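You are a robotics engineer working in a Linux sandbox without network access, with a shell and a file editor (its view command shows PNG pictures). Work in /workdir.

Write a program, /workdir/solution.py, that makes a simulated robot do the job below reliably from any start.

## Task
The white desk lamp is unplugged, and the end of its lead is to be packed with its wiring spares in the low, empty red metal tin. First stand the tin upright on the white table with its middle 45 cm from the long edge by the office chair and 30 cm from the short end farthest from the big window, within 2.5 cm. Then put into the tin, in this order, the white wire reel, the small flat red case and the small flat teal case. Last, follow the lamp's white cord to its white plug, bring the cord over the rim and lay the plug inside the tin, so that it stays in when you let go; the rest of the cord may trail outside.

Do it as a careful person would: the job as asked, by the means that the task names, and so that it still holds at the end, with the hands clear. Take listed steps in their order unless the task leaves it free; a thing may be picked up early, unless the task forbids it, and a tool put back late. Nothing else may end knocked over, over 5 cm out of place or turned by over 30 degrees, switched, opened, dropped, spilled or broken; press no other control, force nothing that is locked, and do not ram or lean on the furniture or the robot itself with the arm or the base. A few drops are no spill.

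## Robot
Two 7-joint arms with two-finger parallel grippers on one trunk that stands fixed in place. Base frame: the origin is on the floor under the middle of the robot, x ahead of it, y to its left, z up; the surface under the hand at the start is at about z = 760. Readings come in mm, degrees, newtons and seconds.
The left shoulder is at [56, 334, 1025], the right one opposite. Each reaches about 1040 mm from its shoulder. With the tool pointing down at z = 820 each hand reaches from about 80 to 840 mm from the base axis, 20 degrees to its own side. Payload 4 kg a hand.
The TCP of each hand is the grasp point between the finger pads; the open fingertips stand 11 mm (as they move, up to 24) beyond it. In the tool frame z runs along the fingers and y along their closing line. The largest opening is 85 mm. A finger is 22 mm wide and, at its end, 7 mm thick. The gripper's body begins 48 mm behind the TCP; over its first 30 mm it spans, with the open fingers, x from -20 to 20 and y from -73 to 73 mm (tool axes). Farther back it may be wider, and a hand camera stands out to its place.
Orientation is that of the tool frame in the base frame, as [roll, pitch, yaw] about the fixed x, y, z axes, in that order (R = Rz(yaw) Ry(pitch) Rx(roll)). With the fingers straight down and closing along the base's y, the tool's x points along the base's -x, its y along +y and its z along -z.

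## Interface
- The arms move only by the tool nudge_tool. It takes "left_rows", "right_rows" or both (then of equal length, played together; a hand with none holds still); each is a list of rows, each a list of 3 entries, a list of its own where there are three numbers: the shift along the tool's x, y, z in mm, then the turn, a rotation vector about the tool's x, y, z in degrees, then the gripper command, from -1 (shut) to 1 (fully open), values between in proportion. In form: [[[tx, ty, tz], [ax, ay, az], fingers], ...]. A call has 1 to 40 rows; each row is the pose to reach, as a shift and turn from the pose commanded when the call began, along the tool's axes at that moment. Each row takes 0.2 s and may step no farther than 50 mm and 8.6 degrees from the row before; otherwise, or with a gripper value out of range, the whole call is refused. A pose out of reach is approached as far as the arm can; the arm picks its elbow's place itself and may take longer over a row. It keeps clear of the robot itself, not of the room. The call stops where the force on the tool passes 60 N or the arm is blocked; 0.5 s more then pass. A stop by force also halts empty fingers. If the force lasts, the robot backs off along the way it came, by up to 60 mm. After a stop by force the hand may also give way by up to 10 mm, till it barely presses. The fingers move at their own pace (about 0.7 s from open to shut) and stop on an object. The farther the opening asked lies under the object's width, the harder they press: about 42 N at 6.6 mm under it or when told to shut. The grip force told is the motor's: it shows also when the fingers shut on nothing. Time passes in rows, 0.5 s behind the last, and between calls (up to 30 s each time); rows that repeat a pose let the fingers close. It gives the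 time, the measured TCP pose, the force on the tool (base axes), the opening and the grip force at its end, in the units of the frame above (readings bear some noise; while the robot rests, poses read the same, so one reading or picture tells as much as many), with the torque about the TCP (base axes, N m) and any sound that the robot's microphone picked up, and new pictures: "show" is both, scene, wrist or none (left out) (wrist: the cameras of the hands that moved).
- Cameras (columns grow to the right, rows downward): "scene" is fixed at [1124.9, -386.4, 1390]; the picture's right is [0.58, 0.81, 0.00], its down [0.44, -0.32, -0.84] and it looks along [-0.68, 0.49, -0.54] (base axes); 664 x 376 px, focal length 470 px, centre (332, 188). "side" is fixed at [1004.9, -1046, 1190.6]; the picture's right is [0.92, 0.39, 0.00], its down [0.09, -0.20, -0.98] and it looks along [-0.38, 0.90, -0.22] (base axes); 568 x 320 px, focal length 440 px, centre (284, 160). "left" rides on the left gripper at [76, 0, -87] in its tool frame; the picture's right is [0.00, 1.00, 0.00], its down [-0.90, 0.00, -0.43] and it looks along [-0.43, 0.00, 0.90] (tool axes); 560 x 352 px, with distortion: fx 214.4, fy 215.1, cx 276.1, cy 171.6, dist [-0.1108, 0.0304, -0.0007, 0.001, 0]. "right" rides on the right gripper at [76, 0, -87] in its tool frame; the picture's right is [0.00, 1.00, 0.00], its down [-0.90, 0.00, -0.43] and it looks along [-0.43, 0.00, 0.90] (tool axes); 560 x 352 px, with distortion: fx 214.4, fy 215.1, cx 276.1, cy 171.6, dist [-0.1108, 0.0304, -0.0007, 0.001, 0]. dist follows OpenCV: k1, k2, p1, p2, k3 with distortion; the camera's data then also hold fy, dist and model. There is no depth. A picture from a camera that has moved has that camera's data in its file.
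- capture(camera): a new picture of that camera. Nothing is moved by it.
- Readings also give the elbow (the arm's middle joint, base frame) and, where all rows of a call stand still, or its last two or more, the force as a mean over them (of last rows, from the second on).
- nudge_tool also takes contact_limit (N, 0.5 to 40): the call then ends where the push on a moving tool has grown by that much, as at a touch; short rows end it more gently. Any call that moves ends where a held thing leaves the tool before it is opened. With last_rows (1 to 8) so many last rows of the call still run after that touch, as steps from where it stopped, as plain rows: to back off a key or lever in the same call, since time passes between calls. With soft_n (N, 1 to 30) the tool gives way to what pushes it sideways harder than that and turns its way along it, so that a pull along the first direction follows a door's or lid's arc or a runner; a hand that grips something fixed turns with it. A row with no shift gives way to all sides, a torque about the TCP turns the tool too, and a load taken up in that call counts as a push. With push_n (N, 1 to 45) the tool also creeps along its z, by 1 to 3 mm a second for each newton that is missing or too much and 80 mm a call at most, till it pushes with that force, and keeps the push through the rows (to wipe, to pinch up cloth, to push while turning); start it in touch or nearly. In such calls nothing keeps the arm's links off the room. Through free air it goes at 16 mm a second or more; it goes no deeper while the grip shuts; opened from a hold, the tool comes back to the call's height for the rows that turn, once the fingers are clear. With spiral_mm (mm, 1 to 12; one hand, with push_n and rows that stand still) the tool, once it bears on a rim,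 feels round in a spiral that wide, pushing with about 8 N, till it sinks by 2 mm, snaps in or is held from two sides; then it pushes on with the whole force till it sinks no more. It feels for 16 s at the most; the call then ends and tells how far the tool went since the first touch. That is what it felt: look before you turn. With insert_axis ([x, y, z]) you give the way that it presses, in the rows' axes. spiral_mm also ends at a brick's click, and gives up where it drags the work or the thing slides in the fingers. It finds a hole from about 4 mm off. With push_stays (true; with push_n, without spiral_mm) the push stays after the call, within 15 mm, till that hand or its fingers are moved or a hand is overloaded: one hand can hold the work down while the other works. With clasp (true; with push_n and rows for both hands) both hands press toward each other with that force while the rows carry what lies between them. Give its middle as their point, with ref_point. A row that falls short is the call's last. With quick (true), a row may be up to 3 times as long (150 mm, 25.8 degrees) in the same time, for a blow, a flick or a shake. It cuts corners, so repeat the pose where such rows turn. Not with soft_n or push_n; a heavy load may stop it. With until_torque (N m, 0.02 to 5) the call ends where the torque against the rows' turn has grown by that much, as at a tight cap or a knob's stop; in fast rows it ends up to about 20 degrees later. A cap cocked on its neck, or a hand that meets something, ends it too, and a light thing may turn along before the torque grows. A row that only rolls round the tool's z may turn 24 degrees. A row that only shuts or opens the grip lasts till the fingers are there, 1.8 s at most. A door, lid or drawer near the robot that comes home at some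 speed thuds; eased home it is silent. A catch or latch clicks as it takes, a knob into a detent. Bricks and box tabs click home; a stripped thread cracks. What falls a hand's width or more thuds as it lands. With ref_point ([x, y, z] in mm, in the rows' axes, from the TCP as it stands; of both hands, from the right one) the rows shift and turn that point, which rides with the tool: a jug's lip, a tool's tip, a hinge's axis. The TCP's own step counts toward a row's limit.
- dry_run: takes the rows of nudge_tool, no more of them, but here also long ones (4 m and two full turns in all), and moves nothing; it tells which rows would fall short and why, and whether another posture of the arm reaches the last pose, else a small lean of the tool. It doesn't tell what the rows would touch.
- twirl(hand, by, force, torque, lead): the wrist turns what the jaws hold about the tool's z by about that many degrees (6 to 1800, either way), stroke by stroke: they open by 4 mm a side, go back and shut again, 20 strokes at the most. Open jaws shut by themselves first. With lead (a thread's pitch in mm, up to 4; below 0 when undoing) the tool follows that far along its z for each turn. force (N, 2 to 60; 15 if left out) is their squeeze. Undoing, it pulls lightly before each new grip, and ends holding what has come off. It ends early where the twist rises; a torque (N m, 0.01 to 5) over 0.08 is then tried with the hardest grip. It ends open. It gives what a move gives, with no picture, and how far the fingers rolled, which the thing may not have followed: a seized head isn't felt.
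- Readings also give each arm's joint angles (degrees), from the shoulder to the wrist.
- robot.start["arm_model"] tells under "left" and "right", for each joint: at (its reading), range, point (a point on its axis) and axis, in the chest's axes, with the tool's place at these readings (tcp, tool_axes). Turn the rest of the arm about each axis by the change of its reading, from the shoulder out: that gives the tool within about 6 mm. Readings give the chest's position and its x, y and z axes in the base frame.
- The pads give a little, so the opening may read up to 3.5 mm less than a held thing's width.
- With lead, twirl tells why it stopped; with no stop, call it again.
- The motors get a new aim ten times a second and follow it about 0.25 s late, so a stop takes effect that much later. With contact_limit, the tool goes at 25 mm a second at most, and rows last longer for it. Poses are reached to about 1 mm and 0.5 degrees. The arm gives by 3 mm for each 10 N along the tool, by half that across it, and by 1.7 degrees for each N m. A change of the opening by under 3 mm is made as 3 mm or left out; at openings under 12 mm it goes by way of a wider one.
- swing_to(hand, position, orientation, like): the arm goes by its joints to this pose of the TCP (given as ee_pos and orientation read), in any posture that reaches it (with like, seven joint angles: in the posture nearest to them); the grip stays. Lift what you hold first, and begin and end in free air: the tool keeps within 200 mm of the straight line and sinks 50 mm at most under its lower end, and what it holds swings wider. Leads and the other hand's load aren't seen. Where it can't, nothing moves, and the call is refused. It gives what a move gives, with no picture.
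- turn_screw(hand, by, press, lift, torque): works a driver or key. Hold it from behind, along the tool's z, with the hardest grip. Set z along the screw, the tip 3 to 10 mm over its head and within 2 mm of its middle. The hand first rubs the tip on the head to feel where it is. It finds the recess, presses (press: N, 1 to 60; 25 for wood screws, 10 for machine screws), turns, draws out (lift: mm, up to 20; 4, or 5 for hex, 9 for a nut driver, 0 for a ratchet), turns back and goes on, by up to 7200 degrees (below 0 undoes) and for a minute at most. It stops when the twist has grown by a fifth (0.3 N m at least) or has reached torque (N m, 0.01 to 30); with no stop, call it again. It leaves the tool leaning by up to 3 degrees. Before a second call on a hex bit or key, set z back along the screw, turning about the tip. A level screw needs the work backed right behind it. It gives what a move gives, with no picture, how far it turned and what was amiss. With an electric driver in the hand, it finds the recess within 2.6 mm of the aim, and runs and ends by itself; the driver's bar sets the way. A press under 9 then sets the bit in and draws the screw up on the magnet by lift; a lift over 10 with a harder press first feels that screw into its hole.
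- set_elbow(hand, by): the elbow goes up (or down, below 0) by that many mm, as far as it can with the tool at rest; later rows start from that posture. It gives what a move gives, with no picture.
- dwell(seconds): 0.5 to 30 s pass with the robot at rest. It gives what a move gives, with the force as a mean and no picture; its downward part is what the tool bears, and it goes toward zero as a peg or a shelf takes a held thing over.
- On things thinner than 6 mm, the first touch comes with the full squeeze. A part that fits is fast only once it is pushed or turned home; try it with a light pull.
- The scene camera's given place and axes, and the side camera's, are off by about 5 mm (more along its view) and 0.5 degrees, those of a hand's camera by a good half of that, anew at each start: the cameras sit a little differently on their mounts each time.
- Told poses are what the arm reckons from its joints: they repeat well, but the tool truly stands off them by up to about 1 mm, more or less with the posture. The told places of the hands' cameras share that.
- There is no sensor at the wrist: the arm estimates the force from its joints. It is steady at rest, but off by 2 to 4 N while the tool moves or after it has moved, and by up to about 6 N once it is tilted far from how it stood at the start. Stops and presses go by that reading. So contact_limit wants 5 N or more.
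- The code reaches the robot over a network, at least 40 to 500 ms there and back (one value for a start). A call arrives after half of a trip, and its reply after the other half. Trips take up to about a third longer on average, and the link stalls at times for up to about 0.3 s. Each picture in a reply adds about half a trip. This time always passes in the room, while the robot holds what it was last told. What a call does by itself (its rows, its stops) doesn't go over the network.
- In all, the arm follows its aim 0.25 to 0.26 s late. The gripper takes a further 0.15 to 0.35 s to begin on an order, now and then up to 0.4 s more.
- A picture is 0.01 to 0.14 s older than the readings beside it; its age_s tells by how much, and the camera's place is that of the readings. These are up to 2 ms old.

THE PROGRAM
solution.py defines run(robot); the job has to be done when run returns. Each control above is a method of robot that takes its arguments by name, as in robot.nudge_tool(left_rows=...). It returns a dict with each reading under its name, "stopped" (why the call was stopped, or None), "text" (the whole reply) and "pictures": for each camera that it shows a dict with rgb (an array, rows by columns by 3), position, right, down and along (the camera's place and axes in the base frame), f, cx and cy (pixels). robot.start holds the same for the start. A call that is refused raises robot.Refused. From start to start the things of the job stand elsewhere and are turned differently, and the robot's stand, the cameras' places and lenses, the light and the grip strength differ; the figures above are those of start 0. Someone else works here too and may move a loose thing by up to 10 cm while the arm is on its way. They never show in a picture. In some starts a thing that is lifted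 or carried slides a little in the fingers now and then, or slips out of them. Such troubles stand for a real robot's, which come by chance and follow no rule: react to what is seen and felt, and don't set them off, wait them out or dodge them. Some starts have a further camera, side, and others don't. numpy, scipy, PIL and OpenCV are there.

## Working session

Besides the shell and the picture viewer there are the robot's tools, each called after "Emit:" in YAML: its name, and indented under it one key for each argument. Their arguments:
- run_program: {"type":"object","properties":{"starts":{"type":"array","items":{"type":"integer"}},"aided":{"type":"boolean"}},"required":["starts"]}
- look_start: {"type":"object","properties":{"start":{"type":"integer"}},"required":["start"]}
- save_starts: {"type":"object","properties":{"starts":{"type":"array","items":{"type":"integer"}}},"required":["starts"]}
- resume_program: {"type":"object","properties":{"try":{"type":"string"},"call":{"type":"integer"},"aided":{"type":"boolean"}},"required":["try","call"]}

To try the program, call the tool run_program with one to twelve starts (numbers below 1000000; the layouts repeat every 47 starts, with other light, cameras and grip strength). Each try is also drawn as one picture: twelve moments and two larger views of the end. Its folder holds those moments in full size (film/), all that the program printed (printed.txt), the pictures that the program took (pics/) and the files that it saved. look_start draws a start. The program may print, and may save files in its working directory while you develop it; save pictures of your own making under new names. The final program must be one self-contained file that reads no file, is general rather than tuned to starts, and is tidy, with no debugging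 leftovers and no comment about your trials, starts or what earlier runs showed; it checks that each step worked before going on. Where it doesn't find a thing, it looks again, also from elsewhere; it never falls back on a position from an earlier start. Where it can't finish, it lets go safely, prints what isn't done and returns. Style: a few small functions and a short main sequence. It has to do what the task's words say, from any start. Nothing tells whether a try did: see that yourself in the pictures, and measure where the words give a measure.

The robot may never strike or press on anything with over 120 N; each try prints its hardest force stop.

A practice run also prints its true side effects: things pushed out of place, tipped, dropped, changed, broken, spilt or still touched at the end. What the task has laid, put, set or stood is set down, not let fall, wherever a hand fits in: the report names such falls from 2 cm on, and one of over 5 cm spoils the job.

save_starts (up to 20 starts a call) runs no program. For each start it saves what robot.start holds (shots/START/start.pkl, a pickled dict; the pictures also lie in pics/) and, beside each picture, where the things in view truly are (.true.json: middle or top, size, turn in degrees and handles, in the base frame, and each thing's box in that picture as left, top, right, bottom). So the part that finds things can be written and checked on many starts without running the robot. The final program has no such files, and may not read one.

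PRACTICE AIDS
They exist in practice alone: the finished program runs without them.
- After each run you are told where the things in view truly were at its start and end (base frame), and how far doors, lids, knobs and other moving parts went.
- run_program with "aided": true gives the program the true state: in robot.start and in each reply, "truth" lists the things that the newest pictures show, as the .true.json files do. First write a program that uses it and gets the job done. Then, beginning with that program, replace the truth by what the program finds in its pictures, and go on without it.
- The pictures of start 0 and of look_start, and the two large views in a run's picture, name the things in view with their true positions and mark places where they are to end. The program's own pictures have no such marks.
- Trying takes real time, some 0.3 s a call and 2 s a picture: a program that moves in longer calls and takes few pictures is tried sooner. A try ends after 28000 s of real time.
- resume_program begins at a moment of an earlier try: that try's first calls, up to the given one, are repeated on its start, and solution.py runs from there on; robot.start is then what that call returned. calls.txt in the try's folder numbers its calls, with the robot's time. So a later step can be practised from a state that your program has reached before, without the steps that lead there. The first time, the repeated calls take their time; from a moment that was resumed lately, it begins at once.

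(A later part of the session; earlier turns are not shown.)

View /workdir/tmp/a.png

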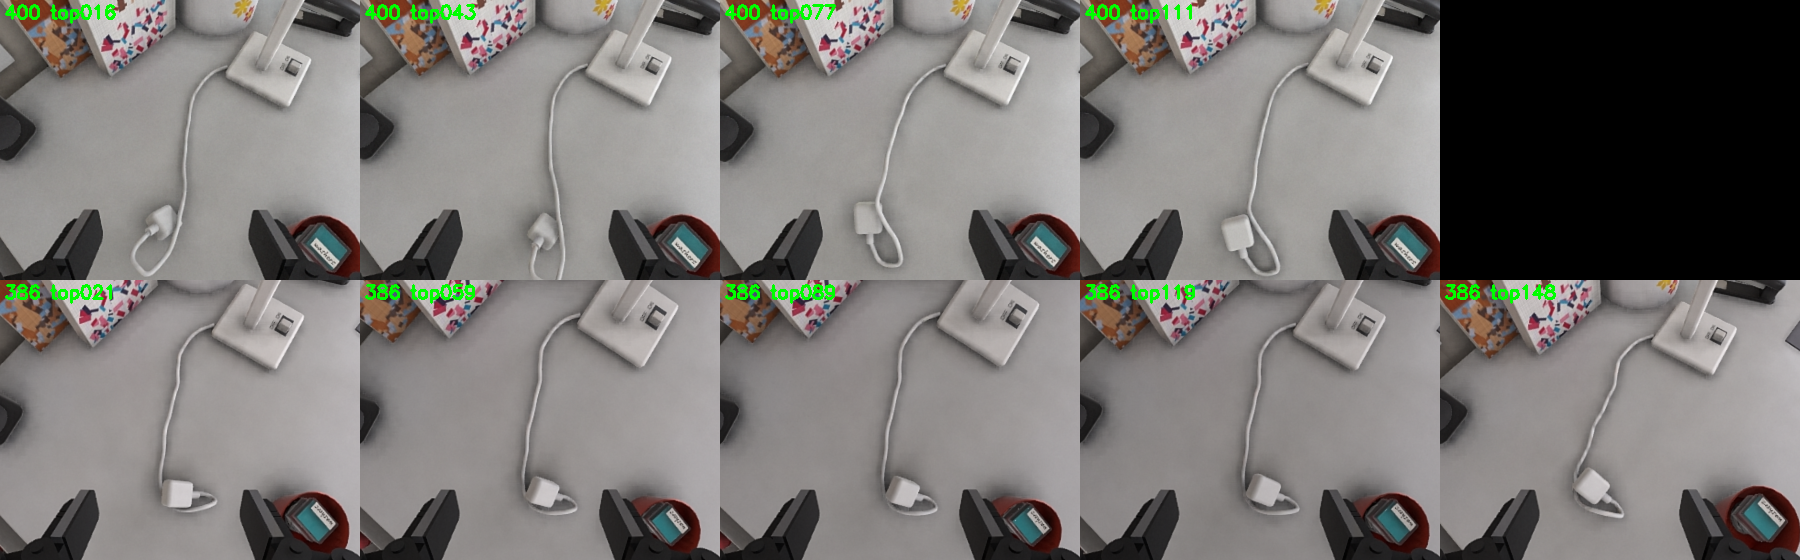

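```bash
cd /workdir; cat dev/final.sh dev/build.sh; wc -l src/*; cat src/h_plug.py src/i_job.py
```

```text
#!/bin/bash
cd /workdir
cat src/[a-z]_*.py | grep -vE '^\s*note\(|# DEV$' > solution.py && python -c "import ast;ast.parse(open('solution.py').read())" && wc -l solution.py
#!/bin/bash
cd /workdir
cat src/[a-z]_*.py dev/rec.py dev/wrap_.py "$@" > solution.py && python -c "import ast;ast.parse(open('solution.py').read())" && wc -l solution.py
  103 src/a_head.py
  102 src/b_view.py
   93 src/c_things.py
  186 src/c_zplug.py
  155 src/d_arm.py
   56 src/e_room.py
  175 src/f_bench.py
  150 src/g_handle.py
  212 src/h_plug.py
  283 src/i_job.py
 1515 total


# ---------------------------------------------------------------- handling the plug

def bare_table(bench, view):
    """The view with all blanked that is known not to be the table, the cord or the plug."""
    rows, columns = view.hidden.shape
    pixels = np.stack(np.meshgrid(np.arange(1.5, columns, 4), np.arange(1.5, rows, 4)), -1)
    floor = view.on_plane(pixels, TABLE)
    known = ((floor - bench.table.p) @ bench.table.R)[..., :2].min(-1) < 10
    known |= (floor - view.eye) @ view.axes[2] < 0
    for block, height in product(bench.blocks(["plug"]), (0, 20, 40, 60, 80, 100, 140, 180)):
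        if height < min(block.pose.p[2] + block.half[2] + 10, view.eye[2]) - TABLE:
            known |= distance_to(block, floor + (view.eye - floor) * height / (view.eye[2] - TABLE)) < 8
    view = copy(view)
    view.hide(cv2.resize(np.uint8(known), (columns, rows), interpolation=cv2.INTER_NEAREST) > 0)
    return view


def likely_plugs(bench, views, centre, radius):
    """The likeliest plugs that lie on the table within the radius of the centre, clear of the other things."""
    places = bench.table.p + np.array(list(product(range(10, 620, 6), range(150, 960, 6), [0]))) @ bench.table.R.T
    places = places[np.linalg.norm((places - centre)[:, :2], axis=1) < radius]
    places = places[np.linalg.norm(places - bench.spot(*CORD_ROOT), axis=1) > (195 if bench.berths else 110)]
    places = places[np.min([distance_to(block, places + 20 * UP) for block in bench.blocks(["plug"])], axis=0) > 12]
    return spot_plug([bare_table(bench, view) for view in views], places, 4) if len(places) else []


def inspect_plug(bench, place):
    """Look closely round the place from three sides, and note the plug's pose and its cord if it is there."""
    bench.things["plug"] = upright(place, 0)
    views = [bench.look_at(place, 80, 220)]
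    for pose, _ in likely_plugs(bench, views, place, 130)[:1]:
        bench.things["plug"] = pose
        views += [bench.look_at(pose.p, 48, 200, aside) for aside in (45, -35)]
        bench.things["plug"], score = fit_plug(views, pose.p)
        if score > KINDS["plug"].sure:
            bench.cord = cord_points(views, bench.things["plug"])
            return True
    del bench.things["plug"]
    return False


def cord_views(bench, aside=0):
    return [bench.look_at(bench.spot(x, y), down, far, aside) for x, y, down, far in CORD_LOOKOUTS]


def find_plug(bench):
    """Look over all that the cord can reach, and take the likeliest plug that also holds up from close by."""
    for aside in (0, -25):
        for pose, _ in likely_plugs(bench, cord_views(bench, aside), bench.spot(*CORD_ROOT), CORD_LENGTH)[:2]:
            if inspect_plug(bench, pose.p):
                return


def inspect_tin(bench):
    """Look into the tin from two sides and from above; note the plug's pose and its cord if it is in it or on it."""
    bench.things.pop("plug", None)
    views = [bench.look_at(bench.where("tin").p + 60 * UP, 55, 230, aside) for aside in (55, -55)]
    views.append(check_tin(bench))
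    plug = fit_plug_at_tin(views, tin_frame(bench))
    if plug:
        bench.things["plug"], bench.cord = plug, cord_points(views, plug)


def at_tin(bench, plug):
    return apart(plug.p, bench.where("tin").p) < 55


def fresh_plug(bench):
    """The plug's pose, as seen just before it is handled."""
    plug, bench.tugged = bench.things.get("plug"), True
    if plug and not at_tin(bench, plug):
        inspect_plug(bench, plug.p)
    if bench.layings and ("plug" not in bench.things or at_tin(bench, bench.things["plug"])):
        inspect_tin(bench)
    return bench.where("plug")


def confirm_plug(bench, view, name, within):
    """Check that the plug still lies as it was last seen."""
    before = bench.things[name]
    C, _, scores = refine(plug_score([view], before.p), *batch([before] * 4), 2.0, np.eye(3)[:2], UP[None])
    note("confirm_plug", scores[0], C[0] - before.p)
    if scores[0] < 0.5 * KINDS[name].sure or apart(C[0], before.p) > within:
        raise Trouble("the plug isn't as it was last seen")


def cord_strain(bench, plug, targets):
    """By how many degrees the plug at the targets is turned against its springy cord, which swings about the lamp."""
    root = bench.spot(*CORD_ROOT)
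    swing = heading_of(targets.p - root) - heading_of(plug.p - root)
    return angle_between(Pose(None, turn("z", swing) @ plug.R), targets)


def plug_skin():
    """Points spread evenly over the plug's body, its sleeve and its pins."""
    around = np.random.default_rng(0).uniform(-1, 1, (6000, 3)) * (PLUG_HALF + 1)
    core = np.clip(around, -PLUG_CORE, PLUG_CORE)
    body = (core + PLUG_BEVEL * unit(around - core))[np.abs(plug_distance(upright((0, 0, 0), 0), around)) < 1]
    sleeve = [circle(4.4 if x < 35 else 2.3, x, 16)[:, [2, 0, 1]] + 2.5 * UP for x in range(21, 44, 2)]
    pins = [circle(2, z, 4)[:, :3] + [0, y, 0] for y in (-9.5, 9.5) for z in range(-31, -12, 3)]
    return np.concatenate([body, *sleeve, *pins])


# A way to hold the plug: the point between the pads, the closing lines, the width, how askew the jaws may come.
Pinch = namedtuple("Pinch", "middle lines width askews cost")
PINCHES = [Pinch((0, 0, 0), turn("z", [0, 180]), 35.4, range(-32, 33, 8), 0),  # by its sides
           Pinch((0, 0, 0), turn("z", [90, 270]), 39.6, range(-24, 25, 8), 6),  # by its ends
           Pinch((0, 0, 0), turn("x", [90, 270]), 24, range(-24, 25, 12), 4),  # by its faces
           Pinch((35, 0, 2.5), turn("x", range(0, 360, 20)), 8.8, [0], 0)]  # by its sleeve
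TIPS = np.array(list(product((-15, -10, -5, 0, 5, 10, 15), [0], (-8, -4, 0, 4, 9))), float)


def under_pads(points, margin):
    """For each place of the fingertips, which of the points (tool axes) the pads sweep over as they shut."""
    return (np.abs(points[:, 0] - TIPS[:, :1]) < 11 + margin) & (points[:, 2] < TIPS[:, 2:] + margin)


def pad_cover(body, half):
    """How much of the plug (tool axes) the emptier pad gets; nothing where a wider part comes between the pads."""
    across = body[:, 1]
    cover = np.minimum(*(under_pads(body, -2) @ (side * across > half - 1.2).astype(float) for side in (-1, 1)))
    return cover * ((under_pads(body, 1) * np.abs(across)).max(1) < half + 1)


def wedging(body):
    """A cost for a body (tool axes) that is wider beside the pads than between them: they may squeeze it out."""
    beside = [across.max() - (under_pads(body, -2) * across).max(1) for across in (body[:, 1], -body[:, 1])]
    return 3 * np.maximum(np.max(beside, axis=0) - 2.5, 0)


def tangling(cord, half):
    """A cost for cord (tool axes) that the pads would sweep up, or that would run between the knuckles and catch."""
    aside = np.abs(cord[:, 1])
    swept = under_pads(cord, 4) & (aside > max(half - 4, 7)) & (aside < half + 50)
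    caught = (aside < half + 25) & (np.abs(cord[:, 0] - TIPS[:, :1]) < 24) & (cord[:, 2] < TIPS[:, 2:] - 34)
    return np.minimum(swept.sum(1) / 2, 30) + np.clip((caught.sum(1) - 8) / 2, 0, 25)


def pinch_entries(arm, plug, pinch, square):
    """The ways in which the arm can come round the plug for a square hold, with their costs.

    The jaws may come askew, as they square the plug when they shut, unless they shut nearly along a diagonal."""
    askews = np.array(list(product(pinch.askews, repeat=2)))
    entries = square @ turn("XZ", *askews.T)
    shares = np.sort(np.abs(entries[:, :, 1]) / PLUG_CORE)
    awry = shares[:, 1] / shares[:, 2] * askews.any(1)
    tools = fingers_at(plug.p + plug.R @ pinch.middle, plug.R @ entries, pinch.width)
    usable = (awry < 0.6) & (tools.R[:, 2, 2] < -0.2) & arm.reaches(tools)
    return zip(entries[usable], (np.hypot(*askews.T) / 6 + 25 * awry ** 2)[usable])


def plug_grips(bench):
    """Grips on the plug, costed by how much of it the pads get and by the cord in their way."""
    plug, skin = bench.things["plug"], plug_skin()
    solid = plug_distance(upright((0, 0, 0), 0), skin) < 0.5
    for pinch in PINCHES:
        half, body, cord = pinch.width / 2, skin - pinch.middle, (bench.cord - plug.p) @ plug.R - pinch.middle
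        for line, rise in product(pinch.lines, range(0, 360, 12)):
            square = line @ turn("y", rise) @ attitude(0, 0)
            holds = [fingers_at(pinch.middle + square @ tip, square, pinch.width) for tip in TIPS]
            hold_costs = pinch.cost + 240 / (pad_cover(body @ square, half) + 2)
            for R, askew in pinch_entries(bench.left, plug, pinch, square):
                spans = (under_pads(body @ R, 1) * np.abs(body @ R[:, 1])).max(1)
                costs = hold_costs + askew + 2 * np.maximum(spans - half - 8, 0) + tangling(cord @ R, half)
                costs += (askew > 0) * wedging(body[solid] @ R)
                for index, play in product(np.nonzero(costs < 60)[0], (10, 22)):
                    entry = fingers_at(pinch.middle + R @ TIPS[index], R, pinch.width)
                    opening = min(6 * round((2 * spans[index] + play) / 6), 84)
                    yield Grip(entry, holds[index], opening, pinch.width, costs[index] + (22 - play) / 2)


def cord_grips(bench):
    """Grips on the cord where it lies on the table beside the plug, by which that can be towed."""
    plug, low = bench.things["plug"], bench.cord[bench.cord[:, 2] < TABLE + 9, :2]
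    for point in np.unique(low, axis=0):
        near = low[np.linalg.norm(low - point, axis=1) < 14]
        if len(near) < 7 or np.ptp(near, axis=0).max() < 15 or apart(near.mean(0), point) > 3:
            continue
        along = heading_of(np.linalg.svd(near - near.mean(0))[2][0])
        for flip, askew, tilt in product((0, 180), range(-45, 46, 15), (40, 50, 60)):
            R = attitude(along + flip + askew, tilt)
            tool = fingers_at([*near.mean(0), TABLE - 2] + 11 * R[:, 0], R, 4)
            if room(bench.left, batch([tool]), 40, [block_of("plug", plug)]) > 0:
                entry, hold = (compose(inverse(plug), shifted(tool, lift * UP)) for lift in (0, 6))
                yield Grip(entry, hold, 40, 4, 38 + abs(askew) / 3)


def plug_spots(bench, plug):
    """Poses in which the plug lies handy, with its cord at ease and off the goal."""
    root = bench.spot(*CORD_ROOT)
    others = [pose.p for name, pose in bench.things.items() if name != "plug"] + [bench.goal]
    lead, targets = np.clip(apart(plug.p, root) + 15, 310, 320 if bench.berths else 430), []
    for angle, swing in product(range(185, 222, 4), range(-180, 180, 12)):
        place = root + bench.table.R @ turn("z", angle)[:, 0] * lead
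        gap = min(apart(place, other) for other in others)
        target = Pose(np.r_[place[:2], min(plug.p[2], TABLE + 32)], turn("z", swing) @ plug.R)
        if gap > 110:
            cost = max(190 - gap, 0) / 5 + apart(place, SHOULDER["left"]) / 15 + cord_strain(bench, plug, target) / 8
            targets.append((target, cost))
    return targets


def fetch_plug(bench):
    """Bring the plug into the open, beside the goal."""
    grips = [*(grip._replace(hold=grip.entry) for grip in plug_grips(bench)), *cord_grips(bench)]
    plan = plan_move(bench, "plug", grips, plug_spots(bench, bench.things["plug"]), [bench.left])
    if plan is None:
        raise Trouble("the hand can't get at the plug")
    take(bench, "plug", plan)
    set_down(bench, plan.arm, plan.target)


# ---------------------------------------------------------------- the steps of the job

Step = namedtuple("Step", "words action")
TRIES = 10
# For each spare: the height on which it comes to lie, and how far it can lie towards the tin's far wall.
STACK = {"reel": (4, 14), "red case": (24, 14.5), "teal case": (38, 17)}
GAP = -22.0  # the middle of the gap that the stack leaves for the plug
LOWEST = 17  # with a spare held lower than this, the knuckles would wedge in the tin's rim


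def survey(bench):
    """Take up the working posture, find the table and the things, and measure the table anew from all the views."""
    bench.right.swing_home()
    bench.left.swing_home()
    for heading in (0, -30, 30, 0):
        bench.table = find_table(bench.views)
        if bench.table:
            break
        bench.left.move(Pose(bench.left.home.p, attitude(heading, 15)))
        bench.views.append(bench.left.look())
    else:
        raise Trouble("the table's corner is not to be seen")
    views = bench.search(["tin", *SPARES])
    along_cord = cord_views(bench)
    bench.table, bench.surveyed = find_table(bench.views + views + along_cord) or bench.table, True
    for pose, score in likely_plugs(bench, along_cord, bench.spot(*CORD_ROOT), CORD_LENGTH)[:1]:
        note("survey plug", (pose.p - bench.table.p) @ bench.table.R, score * 100)
        if score > 0.8 * KINDS["plug"].sure:
            bench.things["plug"] = pose


def goal_is_bare(bench):
    """Whether neither the plug nor its cord shows where the tin is to stand."""
    view = bench.look_at(bench.goal, 70, 280)
    if apart(bench.where("tin").p, bench.goal) < 170:
        bench.notice(view, "tin")
    rings = np.concatenate([circle(radius, 2, 90) for radius in range(2, 72, 2)])[:, :3] + bench.goal
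    hull = view.hull(bench.things["tin"].p + np.r_[circle(60, 60, 16), circle(52, 0, 16)][:, :3])
    rings = rings[[cv2.pointPolygonTest(hull, pixel, False) < 0 for pixel in view.project(rings).tolist()]]
    ridges = sample(cv2.GaussianBlur(view.grey - cordless(view, bench.goal), (0, 0), 0.8), view.project(rings))
    note("bare", np.sort(np.nan_to_num(ridges))[-10:-9] * 100, np.nanmedian(ridges) * 100)
    return (ridges > 0.045).sum() < 10


def clear_goal(bench):
    """Move the spares, the plug and its cord off the place where the tin is to stand."""
    for name in SPARES:
        if name in bench.things and apart(bench.things[name].p, bench.goal) < 95:
            fetch_near(bench, name)
    for _ in range(2):
        if apart(bench.where("plug").p, bench.goal) > 150 and goal_is_bare(bench):
            break
        fresh_plug(bench)
        fetch_plug(bench)


def plug_riders(bench):
    """Blocks for the plug and its sleeve if they are in the tin; moving the tin means checking the plug anew."""
    if bench.layings and "plug" not in bench.things:
        inspect_tin(bench)
    if "plug" not in bench.things or not at_tin(bench, bench.things["plug"]):
        return []
    plug = bench.things.pop("plug")
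    bench.packed, bench.mendings = list(SPARES), bench.mendings + 1
    return [block_of("plug", plug), Block(upright(plug.p + 34 * plug.R[:, 0], 0), np.full(3, 9), 9)]


def stand_tin(bench):
    """Stand the tin on the goal, without turning it if anything is in it, and check where it stands."""
    if apart(bench.where("tin").p, bench.goal) > 12:
        if not bench.layings:
            clear_goal(bench)
        riders, others = plug_riders(bench), bench.blocks(["tin"])
        grips, yaws = (tin_grips(20, 50), [0]) if bench.packed else (tin_grips(34, 36), range(0, 360, 15))
        targets = [(upright(bench.goal, yaw), 0) for yaw in yaws]
        plan = plan_move(bench, "tin", grips, targets, [bench.left], (others + riders, others))
        if plan is None:
            raise Trouble("the hand can't get at the tin")
        take(bench, "tin", plan)
        set_down(bench, plan.arm, plan.target)
        bench.things["tin"] = upright(bench.goal, 0)
    check_tin(bench)


def in_tin(bench, x, height):
    """The pose in the tin that far from its middle towards the stack's wall, and that high."""
    return compose(tin_frame(bench), upright((x, 0, height), 0))


def shows_in_tin(bench, name):
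    """Whether the spare's colour shows on top of the stack."""
    view, (floor, offset) = check_tin(bench), STACK[name]
    top = in_tin(bench, offset, floor + 2 * KINDS[name].half[2]).p
    rings = top + np.r_[circle(11, 0, 16), circle(16, 0, 16)][:, :3]
    note("shows", name, (sample(view.maps[KINDS[name].tone], view.project(rings)) > 0.15).mean() * 100)
    return (sample(view.maps[KINDS[name].tone], view.project(rings)) > 0.15).mean() > 0.35


def plan_packing(bench, name):
    """The steepest grip with which the left hand gets the spare onto the stack, or None."""
    arm, (floor, offset) = bench.left, STACK[name]
    yaws = range(0, 360, 15) if name == "reel" else (0, 180)
    targets = [(compose(in_tin(bench, offset, floor), upright((0, 0, 0), yaw)), 0) for yaw in yaws]
    blocks, above = (bench.blocks([name]), bench.blocks([name, "tin"])), in_tin(bench, offset, 85)
    tilts = [tilt for tilt in range(11, 35)
             if arm.reaches(compose(above, fingers_at((-7, 0, 6), attitude(0, tilt), 50)))]
    plans = (plan_move(bench, name, spare_grips(name, [tilt]), targets, [arm], blocks) for tilt in tilts[:13:4] or [35])
    return next(filter(None, plans), None)


def lower_spare(bench, name, plan):
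    """Bring the held spare over the tin, lower it onto the stack and let go."""
    def held_at(x, height):
        return compose(in_tin(bench, x, height), hold)

    arm, (floor, offset) = plan.arm, STACK[name]
    hold = compose(upright((0, 0, 0), -heading_of(plan.grip.hold.R[:, 0])), plan.grip.hold)
    bench.travel(arm, held_at(10, 80))
    bench.confirm(arm.look(), "tin", 12)
    arm.move(held_at(10, 70))
    short = arm.feel(held_at(11, 58), held_at(offset, floor + 14), held_at(offset, max(floor + 1.5, LOWEST)))
    note("short", short)
    if short > 15:
        arm.move(held_at(10, 85), step=10)
        raise Trouble(f"the {name} doesn't go down into the tin")
    if short > 1.5:
        arm.move(shifted(arm.pose, 1.5 * UP))
    let_go(arm, 4.5)


def pack(bench, name):
    """Lay a spare on the stack by the tin's far wall, which leaves a gap for the plug on the near side."""
    if name in bench.things or not shows_in_tin(bench, name):
        plan = plan_packing(bench, name)
        if plan is None:
            fetch_near(bench, name)
            plan = plan_packing(bench, name)
        if plan is None:
            raise Trouble(f"the left hand can't get at the {name}")
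        take(bench, name, plan)
        lower_spare(bench, name, plan)
        if not shows_in_tin(bench, name):
            raise Trouble(f"the {name} doesn't show in the tin")
    bench.packed.append(name)


def berth_heights(R):
    """How high the plug's middle comes to lie in the gap beside the stack, for each way it is turned in the tin."""
    x, y, z = np.moveaxis(plug_skin()[::4] @ R.transpose(0, 2, 1) + [GAP, 0, 0], -1, 0)
    wall, stack = np.clip((np.hypot(x, y) - 38) / 0.115, 20, 60), np.clip(52 + 8 * (x + 3), 20, 52)
    return (np.maximum(wall, stack) - z).max(1)


def plug_berths(bench, plug):
    """Poses in which to let the plug go in the gap, costed by its height and by the strain and pull on its cord."""
    R = turn("ZYX", *np.array(list(product(range(0, 360, 15), range(0, -91, -15), range(0, 360, 15)))).T)
    heights, R = np.maximum(berth_heights(R), [[56], [64]]).ravel(), np.tile(R, (2, 1, 1))
    berths = compose(tin_frame(bench), Pose((heights[:, None] + 3) * UP + [GAP, 0, 0], R))
    costs = (1.5 + bench.layings) * (plug_middle(berths)[:, 2] - TABLE - 49) + cord_strain(bench, plug, berths) / 6
    costs += np.maximum(bench.lead(berths) - 375, 0) / 2.5 + 6 * (berths.R[:, 2, 0] < 0.1)
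    costs += sum(np.maximum(60 - angle_between(tried, berths), 0) / 3 for tried in bench.berths)
    return [(Pose(berths.p[i], berths.R[i]), costs[i]) for i in np.argsort(costs)[:2500]]


def seated(bench):
    """Whether the plug was last seen down in the tin; once it has been laid thrice, it may stand out of it a little."""
    if "plug" not in bench.things:
        return False
    middle = plug_middle(bench.things["plug"])
    return apart(middle, bench.where("tin").p) < 34 and middle[2] < TABLE + (62 if bench.layings < 3 else 70)


def plan_laying(bench):
    """A grip and a berth for the plug; if it is taken off the tin, the fingers stay above the rim."""
    plug, (floor, offset) = bench.things["plug"], STACK["teal case"]
    tin, others = block_of("tin", tin_frame(bench)), bench.blocks(["plug", "tin"])
    here = others + [tin._replace(half=np.array([80, 80, 30]), rounding=80) if at_tin(bench, plug) else tin]
    there = others + [block_of("teal case", in_tin(bench, offset, floor)), tin._replace(hollow=True)]
    return plan_move(bench, "plug", plug_grips(bench), plug_berths(bench, plug), [bench.left], (here, there))


def lower_plug(bench, plan):
    """Bring the held plug over the rim, lower it into the gap beside the stack and let go."""
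    def over_gap(height):
        return compose(Pose(in_tin(bench, GAP, height).p, plan.target.R), plan.grip.hold)

    arm, height = plan.arm, berth_heights((tin_frame(bench).R.T @ plan.target.R)[None])[0]
    bench.berths.append(plan.target)
    bench.travel(arm, over_gap(108))
    bench.confirm(arm.look(), "tin", 25, shown=0.5)
    arm.move(over_gap(102))
    short = arm.feel(over_gap(max(height - 4, 48)))
    note("short", short, "predicted", height); arm.look()
    if arm.pose.p[2] > over_gap(80).p[2]:
        arm.move(over_gap(108))
        raise Trouble("the plug doesn't go down into the tin")
    if short > 1.5:
        arm.move(shifted(arm.pose, 1.5 * UP))
    bench.layings += 1
    let_go(arm, 8)


def lay_plug(bench):
    """Lay the plug into the tin, and check that it has stayed down in it."""
    plug = fresh_plug(bench)
    if not seated(bench):
        plan = plan_laying(bench)
        if not at_tin(bench, plug) and (plan is None or (plan.mark < -32 and apart(plug.p, SHOULDER["left"]) > 850)):
            fetch_plug(bench)
            fresh_plug(bench)
            plan = plan_laying(bench)
        if plan is None:
            bench.layings += at_tin(bench, plug)
            raise Trouble("there is no good grip on the plug")
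        take(bench, "plug", plan)
        if abs(plan.arm.opening - plan.grip.width) > 6:
            raise Trouble("the plug lies askew in the fingers")
        lower_plug(bench, plan)
        inspect_tin(bench)
    if not seated(bench):
        raise Trouble("the plug doesn't lie down in the tin")
    bench.packed.append("plug")


def recover(bench):
    """After a mishap: set down what a hand still holds, and draw the hands back."""
    for arm in (bench.left, bench.right):
        if arm.load:
            name = arm.load.name
            held = compose(arm.pose, arm.load.pose)
            below = Pose(np.r_[held.p[:2], TABLE + 22 * (name == "plug")], held.R)
            targets = [(below, 60)] + (plug_spots(bench, below) if name == "plug" else free_spots(bench, name))
            marks = ease(arm, compose(batch(pose for pose, _ in targets), inverse(arm.load.pose)), 60, bench.blocks())
            set_down(bench, arm, targets[(marks - [cost for _, cost in targets]).argmax()][0])
        elif arm.pose.p[2] < TABLE + 70 and arm.pose.R[2, 2] < -0.3:
            arm.move(backed(arm.pose, 55), step=15)
    if bench.surveyed and apart(bench.right.pose.p, bench.right.home.p) > 20:
        bench.travel(bench.right, bench.right.home)


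def next_step(bench):
    """The first part of the job that is still to do, or None."""
    if not bench.surveyed:
        return Step("finding the table and the things", survey)
    tolerance = 21 if bench.mendings else 17 if bench.layings else 14
    if "tin" not in bench.things or apart(bench.things["tin"].p, bench.goal) > tolerance:
        return Step("standing the tin at its place", stand_tin)
    for name in SPARES:
        if name not in bench.packed:
            return Step(f"putting the {name} into the tin", partial(pack, name=name))
    if "plug" not in bench.packed:
        return Step("laying the plug into the tin", lay_plug)
    return None


def withdraw(bench):
    if bench.table:
        bench.travel(bench.left, bench.left.home)


def attempt(robot, bench, step):
    """Try a step with empty hands; tells whether it went through."""
    try:
        recover(bench)
        step.action(bench)
    except (Trouble, robot.Refused) as trouble:
        print(f"Trouble in {step.words}: {trouble}.")
        note("TROUBLE", trouble)
        return False
    return True


def run(robot):
    bench, tries = Bench(robot), Counter()
    while (step := next_step(bench)) and tries[step.words] < TRIES:
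        tries[step.words] += 1
        attempt(robot, bench, step)
    for _ in range(TRIES):
        if attempt(robot, bench, Step("taking the hands away", withdraw)):
            break
    print(f"Not done: {step.words}, and what follows it." if step else "The tin stands at its place, packed.")
```

```bash
cd /workdir; bash dev/final.sh; cat src/a_head.py src/d_arm.py src/e_room.py
```

```text
1506 solution.py
"""Stand the red tin at its place, pack the reel and the two cases into it and lay the lamp's plug in.

The table and the things are found in the hand cameras' pictures, by fitting their outlines. Each step is checked
by sight and by the grip's width; one that fails raises Trouble and is tried anew from a fresh look.
Lengths are in mm and angles in degrees; poses are in the base frame unless another one is named.
"""
from collections import Counter, namedtuple
from copy import copy
from functools import partial
from itertools import product

import cv2
import numpy as np
from scipy import ndimage
from scipy.spatial.transform import Rotation

TABLE = 760.0
UP = np.array([0.0, 0.0, 1.0])
SHOULDER = {"left": np.array([58.0, 334.0, 1025.0]), "right": np.array([58.0, -334.0, 1025.0])}
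HOME = {"left": np.array([430.0, 260.0, 1080.0]), "right": np.array([340.0, -440.0, 1100.0])}
UPPER_ARM, FOREARM, HAND = 421.0, 314.0, 309.5
CAMERA, CAMERA_TILT = np.array([76.0, 0.0, -87.0]), 25.5
Pose = namedtuple("Pose", "p R")


class Trouble(Exception):
    """A step went wrong; looking again and trying anew may mend it."""


# ---------------------------------------------------------------- geometry

def unit(v):
    return v / (np.linalg.norm(v, axis=-1, keepdims=True) + 1e-9)


def turn(axes, *angles):
    """The rotation by the angles about the axes; arrays of angles give arrays of rotations."""
    angles = np.stack(np.broadcast_arrays(*angles), -1)
    turns = Rotation.from_euler(axes, angles.reshape(-1, len(axes)), degrees=True)
    return turns.as_matrix().reshape(*angles.shape[:-1], 3, 3)


def wrap(angle):
    return (angle + 180) % 360 - 180


def heading_of(v):
    return np.degrees(np.arctan2(v[..., 1], v[..., 0]))


def apart(a, b):
    return float(np.hypot(a[0] - b[0], a[1] - b[1]))


def attitude(heading, tilt, lean=0.0):
    """The tool pointing down, tilted towards the heading and leant sideways, its camera ahead."""
    return turn("ZXY", heading, lean, 180 - tilt) @ turn("z", 180)


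def compose(a, b):
    return Pose(a.p + (a.R @ b.p[..., None])[..., 0], a.R @ b.R)


def inverse(a):
    return Pose(-a.R.T @ a.p, a.R.T)


def shifted(pose, by):
    return Pose(pose.p + by, pose.R)


def backed(pose, by):
    """The tool's pose drawn back along its fingers."""
    return shifted(pose, -by * pose.R[..., 2])


def upright(place, yaw):
    return Pose(np.array(place, float), turn("z", yaw))


def batch(poses):
    """Many poses as one, with arrays for its parts."""
    return Pose(*map(np.array, zip(*poses)))


def angle_between(a, b):
    return np.degrees(np.arccos(np.clip(((a.R * b.R).sum((-1, -2)) - 1) / 2, -1, 1)))


def between(a, b, step, angle):
    """Poses on the straight way from a to b, the last one being b."""
    spin = Rotation.from_matrix(a.R.T @ b.R).as_rotvec()
    count = int(max(np.linalg.norm(b.p - a.p) / step, np.degrees(np.linalg.norm(spin)) / angle)) + 1
    shares = np.arange(1, count + 1) / count
    turns = Rotation.from_rotvec(shares[:, None] * spin).as_matrix()
    return [Pose(a.p + (b.p - a.p) * s, a.R @ R) for s, R in zip(shares, turns)]


def path(start, goals, step, angle):
    poses = [start]
    for goal in goals:
        poses += between(poses[-1], goal, step, angle)
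    return poses[1:]

# ---------------------------------------------------------------- the hand's shape and the room it needs

def fingertip(opening):
    """How far the fingertips stand beyond the TCP."""
    return np.sqrt(57.5 ** 2 - (opening / 2 - 5.7) ** 2) - 33.1


def hand_balls(opening):
    """Balls (x, y, z, radius in the tool frame) that fill the fingers, the gripper, its camera and the wrist."""
    tip, half = fingertip(opening), opening / 2
    finger = [(half + out, tip - back, r) for out, back, r in
              [(3.5, 3.5, 3.5), (3.5, 12, 3.5), (4, 21, 4), (5, 30, 5), (9, 39, 6), (17, 45, 7), (25, 51, 7)]]
    finger += [((half + 85) / 2, (tip - 126) / 2, 8), (60, -78, 10)]
    balls = [(side * max(11 - r, 8 * (r > 5)), jaw * y, z, r)
             for (y, z, r), jaw, side in product(finger, (-1, 1), (-1, 1))]
    balls += [(0, 0, z, r) for z, r in [(-105, 40), (-140, 44), (-180, 47), (-225, 47), (-270, 47), (-310, 52)]]
    balls += [(0, 20, -70, 21), (0, -20, -70, 21), (82, 0, -100, 28), (-48, 0, -125, 28),
              (55, 20, -180, 35), (55, -20, -180, 35)]
    return np.array(balls, float)


Block = namedtuple("Block", "pose half rounding hollow", defaults=[False])


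def distance_to(block, points):
    """Signed distance of points from an upright block with rounded corners; a hollow one is only its wall."""
    x, y, z = np.moveaxis(np.abs((points - block.pose.p) @ block.pose.R) - block.half, -1, 0)
    x, y = x + block.rounding, y + block.rounding
    side = np.hypot(np.maximum(x, 0), np.maximum(y, 0)) + np.minimum(np.maximum(x, y), 0) - block.rounding
    if block.hollow:
        side = np.abs(side + 2.5) - 2.5
    return np.hypot(np.maximum(side, 0), np.maximum(z, 0)) + np.minimum(np.maximum(side, z), 0)


def clearance(poses, balls, blocks):
    """For each pose, the least gap (up to 30 mm) between the balls and the blocks, and that to the table."""
    points = poses.p[:, None] + balls[:, :3] @ poses.R.transpose(0, 2, 1)
    gaps = np.full(len(points), 30.0)
    for block in blocks:
        near = np.minimum(distance_to(block, backed(poses, 80).p), distance_to(block, backed(poses, 260).p)) < 165
        gaps[near] = np.minimum(gaps[near], (distance_to(block, points[near]) - balls[:, 3]).min(1))
    return gaps, (points[..., 2] - balls[:, 3]).min(1) - TABLE


# ---------------------------------------------------------------- one arm

class Arm:
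    """An arm's last readings, the opening asked of its jaws, what they hold, and where its camera truly sits."""

    def __init__(self, robot, side):
        self.robot, self.side, self.reading = robot, side, robot.start
        self.home = Pose(HOME[side], attitude(0, 15))
        self.asked, self.load = 85.0, None
        self.offset, self.trust = np.zeros(3), 0.5

    def told(self, name):
        return self.reading[f"{self.side}_{name}"]

    @property
    def pose(self):
        return Pose(np.array(self.told("ee_pos")), turn("xyz", *self.told("orientation")))

    @property
    def opening(self):
        return self.told("grip_width")

    def holds(self, name):
        return self.load is not None and self.load.name == name

    def bearing(self, point):
        return heading_of(point - SHOULDER[self.side])

    def twist(self, poses):
        return abs(wrap(heading_of(poses.R[..., 0]) - self.bearing(poses.p)))

    def wrist(self, poses):
        """The way from the shoulder to the wrist."""
        return backed(poses, HAND).p - SHOULDER[self.side]

    def reaches(self, poses):
        far = np.linalg.norm(self.wrist(poses), axis=-1)
        return (far > 275) & (far < 727) & (self.twist(poses) < 140)

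    def straightness(self, poses):
        """From 0 to 1, how near the hand comes to lining up with the forearm, where the wrist may flip over."""
        wrist = self.wrist(poses)
        far, tool = np.linalg.norm(wrist, axis=-1), poses.R[..., 2]
        bend = np.arccos(np.clip((far ** 2 + FOREARM ** 2 - UPPER_ARM ** 2) / (2 * FOREARM * far), -1, 1))
        droop = bend - np.arcsin(wrist[..., 2] / far)
        ahead = (tool * unit(wrist * [1, 1, 0])).sum(-1)
        return np.clip((20 - np.degrees(np.arctan2(-tool[..., 2], ahead) - droop)) / 20, 0, 1)

    @property
    def wound(self):
        """Whether the wrist's joints stand so far round that they may run into their stops."""
        return abs(self.told("joint angles")[4]) > 95

    def view(self, picture):
        """The picture as a view; with the jaws wide open it also serves to check the camera's mount."""
        if self.opening > 84:
            offset, trust = camera_offset(View(picture, self.pose, self.opening), self.opening)
            if trust > self.trust:
                self.offset, self.trust = offset, trust
        return View(picture, self.pose, self.opening, self.offset)

    def look(self):
        return self.view(self.robot.capture(camera=self.side)["pictures"][self.side])

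    def play(self, poses, **options):
        start = inverse(self.pose)
        fingers = float(np.clip(self.asked / 42.5 - 1, -1, 1))
        steps = [compose(start, pose) for pose in poses]
        rows = [[s.p.tolist(), Rotation.from_matrix(s.R).as_rotvec(degrees=True).tolist(), fingers] for s in steps]
        self.reading = self.robot.nudge_tool(**{self.side + "_rows": rows}, show="none", **options)
        if self.load and (self.opening < self.load.least or "left the tool" in (self.reading["stopped"] or "")):
            name, self.load = self.load.name, None
            raise Trouble(f"the {name} left the fingers")
        return self.reading["stopped"]

    def follow(self, goals, step, **options):
        poses = path(self.pose, goals, step, min(step / 2, 7.0))
        for first in range(0, len(poses), 40):
            stopped = self.play(poses[first:first + 40], **options)
            if stopped:
                return stopped
        return None

    def move(self, *goals, step=36.0):
        """Go through the poses on straight lines; slowly with the plug, lest its cord tug at the lamp."""
        stopped = self.follow(goals, 7.0 if self.holds("plug") else step)
        if stopped:
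            raise Trouble(f"the {self.side} arm was stopped: {stopped}")

    def feel(self, *goals, limit=7.0):
        """Go slowly and stop at a touch; gives the way that is left, a degree of turn counting as a millimetre."""
        self.follow(goals, 5.0, contact_limit=limit)
        return np.linalg.norm(goals[-1].p - self.pose.p) + max(angle_between(goals[-1], self.pose) - 3, 0)

    def grip(self, opening):
        self.asked, self.load = opening, None
        self.play([self.pose] * 2)
        return self.opening

    def raise_elbow(self):
        """Bring the elbow back up where it has swung out sideways."""
        if abs(self.told("joint angles")[2]) > 40 and self.told("elbow")[2] < 1300:
            self.reading = self.robot.set_elbow(hand=self.side, by=250)

    def swing_home(self):
        """Take up the usual posture: elbow up, camera ahead."""
        turn_in = self.bearing(self.home.p) * (1 if self.side == "right" else -1)
        self.reading = self.robot.swing_to(
            hand=self.side, position=self.home.p.tolist(), like=[turn_in, 10, 0, 90, 0, 60, 0],
            orientation=Rotation.from_matrix(self.home.R).as_euler("xyz", degrees=True).tolist())

# ---------------------------------------------------------------- the table and what stands on it

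# In the table's frame x runs along the edge by the chair and y along the short end, from their common corner.
GOAL = np.array([300.0, 450.0, 0.0])
PALE_EDGE = (3.0, 0.0)  # by how much the table seems larger, as the side of its short end shows pale too
WORK_AREA = (800, 680)
LOOKOUTS = [(230, 230, 72, 450), (470, 170, 68, 420), (270, 500, 68, 380), (100, 100, 78, 330), (100, 400, 72, 330),
            (620, 120, 62, 300), (520, 380, 60, 330), (300, 60, 72, 300)]  # x, y, how steeply and from how far
CORD_LOOKOUTS = [(240, 760, 62, 330), (320, 430, 68, 360), (130, 470, 70, 330)]
CORD_ROOT, CORD_LENGTH = np.array([480.0, 760.0, 0.0]), 560.0
FURNISHING = {  # middle, half sizes, turn, rounding
    "lamp head": ((500, 570, 298), (192, 24, 14), 0, 0), "lamp arm": ((500, 650, 370), (25, 75, 70), 0, 0),
    "lamp post": ((515, 700, 215), (30, 18, 215), 0, 0), "lamp foot": ((530, 685, 10), (62, 67, 12), 0, 0),
    "speaker": ((106, 912, 54), (40, 40, 54), 10, 10), "spool": ((599, 100, 23), (18, 18, 23), 0, 18),
    "pot": ((660, 880, 95), (165, 125, 97), 0, 30), "stapler": ((720, 700, 20), (100, 60, 20), 0, 0),
    "canvas": ((400, 925, 95), (95, 60, 97), 0, 0), "tall canvas": ((320, 960, 140), (80, 22, 140), 0, 0),
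    "wall": ((400, 1100, 240), (900, 110, 600), 0, 0), "cart": ((-200, 800, -60), (180, 250, 200), 0, 0),
    "mat": ((900, 405, -20), (252, 146, 20), 0, 0),
}
TURNED_HEAD = ((527, 547, 298), (192, 24, 14), 20, 0)  # where the lamp's head goes if the cord tugs its foot round


def table_edges(view):
    """Points in the table's plane where a plain, pale surface ends, with the directions into that surface."""
    rgb = cv2.GaussianBlur(view.picture["rgb"], (0, 0), 1).astype(np.float32)
    low, high = rgb.min(2), rgb.max(2)
    slope = np.stack([cv2.Sobel(low, cv2.CV_32F, 1, 0), cv2.Sobel(low, cv2.CV_32F, 0, 1)], -1)
    free = ~ndimage.binary_dilation(view.hidden, iterations=12)
    plain = free & (high - low < 0.22 * high) & (low > 0.55 * np.percentile(low[free], 90))
    plain &= np.linalg.norm(slope, axis=-1) < 32
    edges = cv2.Canny(np.int16(slope[..., 0]), np.int16(slope[..., 1]), 40, 80, L2gradient=True)
    rows, columns = np.nonzero(free & (edges > 0))
    pixels, inward = np.c_[columns, rows], unit(slope[rows, columns])
    points, further, inside = (view.on_plane(pixels + step, TABLE) for step in (0, inward[:, ::-1] * [-1, 1], inward))
    normals = unit(np.cross(further - points, UP))
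    normals *= np.sign(((inside - points) * normals).sum(1, keepdims=True))
    good = np.all([sample(np.float32(plain), pixels + step * inward) > 0.5 for step in (6, 10, 14)], axis=0)
    good &= ((points - view.eye) @ view.axes[2] > 0) & (np.linalg.norm(points - view.eye, axis=1) < 1000)
    return np.c_[points, normals][good]


def find_table(views):
    """The table's frame, from the two edges that meet at the corner before the robot; None if they don't show."""
    edges = np.concatenate([table_edges(view) for view in views])

    def strongest_line(inward):
        offsets = edges[edges[:, 3:] @ inward > 0.95, :3] @ inward
        votes = ndimage.gaussian_filter1d(np.histogram(offsets, 800, (-200, 600))[0].astype(float), 3)
        return votes.max(), votes.argmax() - 199.5

    frames = [turn("z", yaw) for yaw in np.arange(-75, -15, 0.2)]
    lines = np.array([[strongest_line(R[:, axis]) for axis in (0, 1)] for R in frames])
    best = lines[:, :, 0].prod(1).argmax()
    votes, offsets = lines[best].T
    return Pose(frames[best] @ [*(offsets + PALE_EDGE), TABLE], frames[best]) if votes.min() > 2 else None
```

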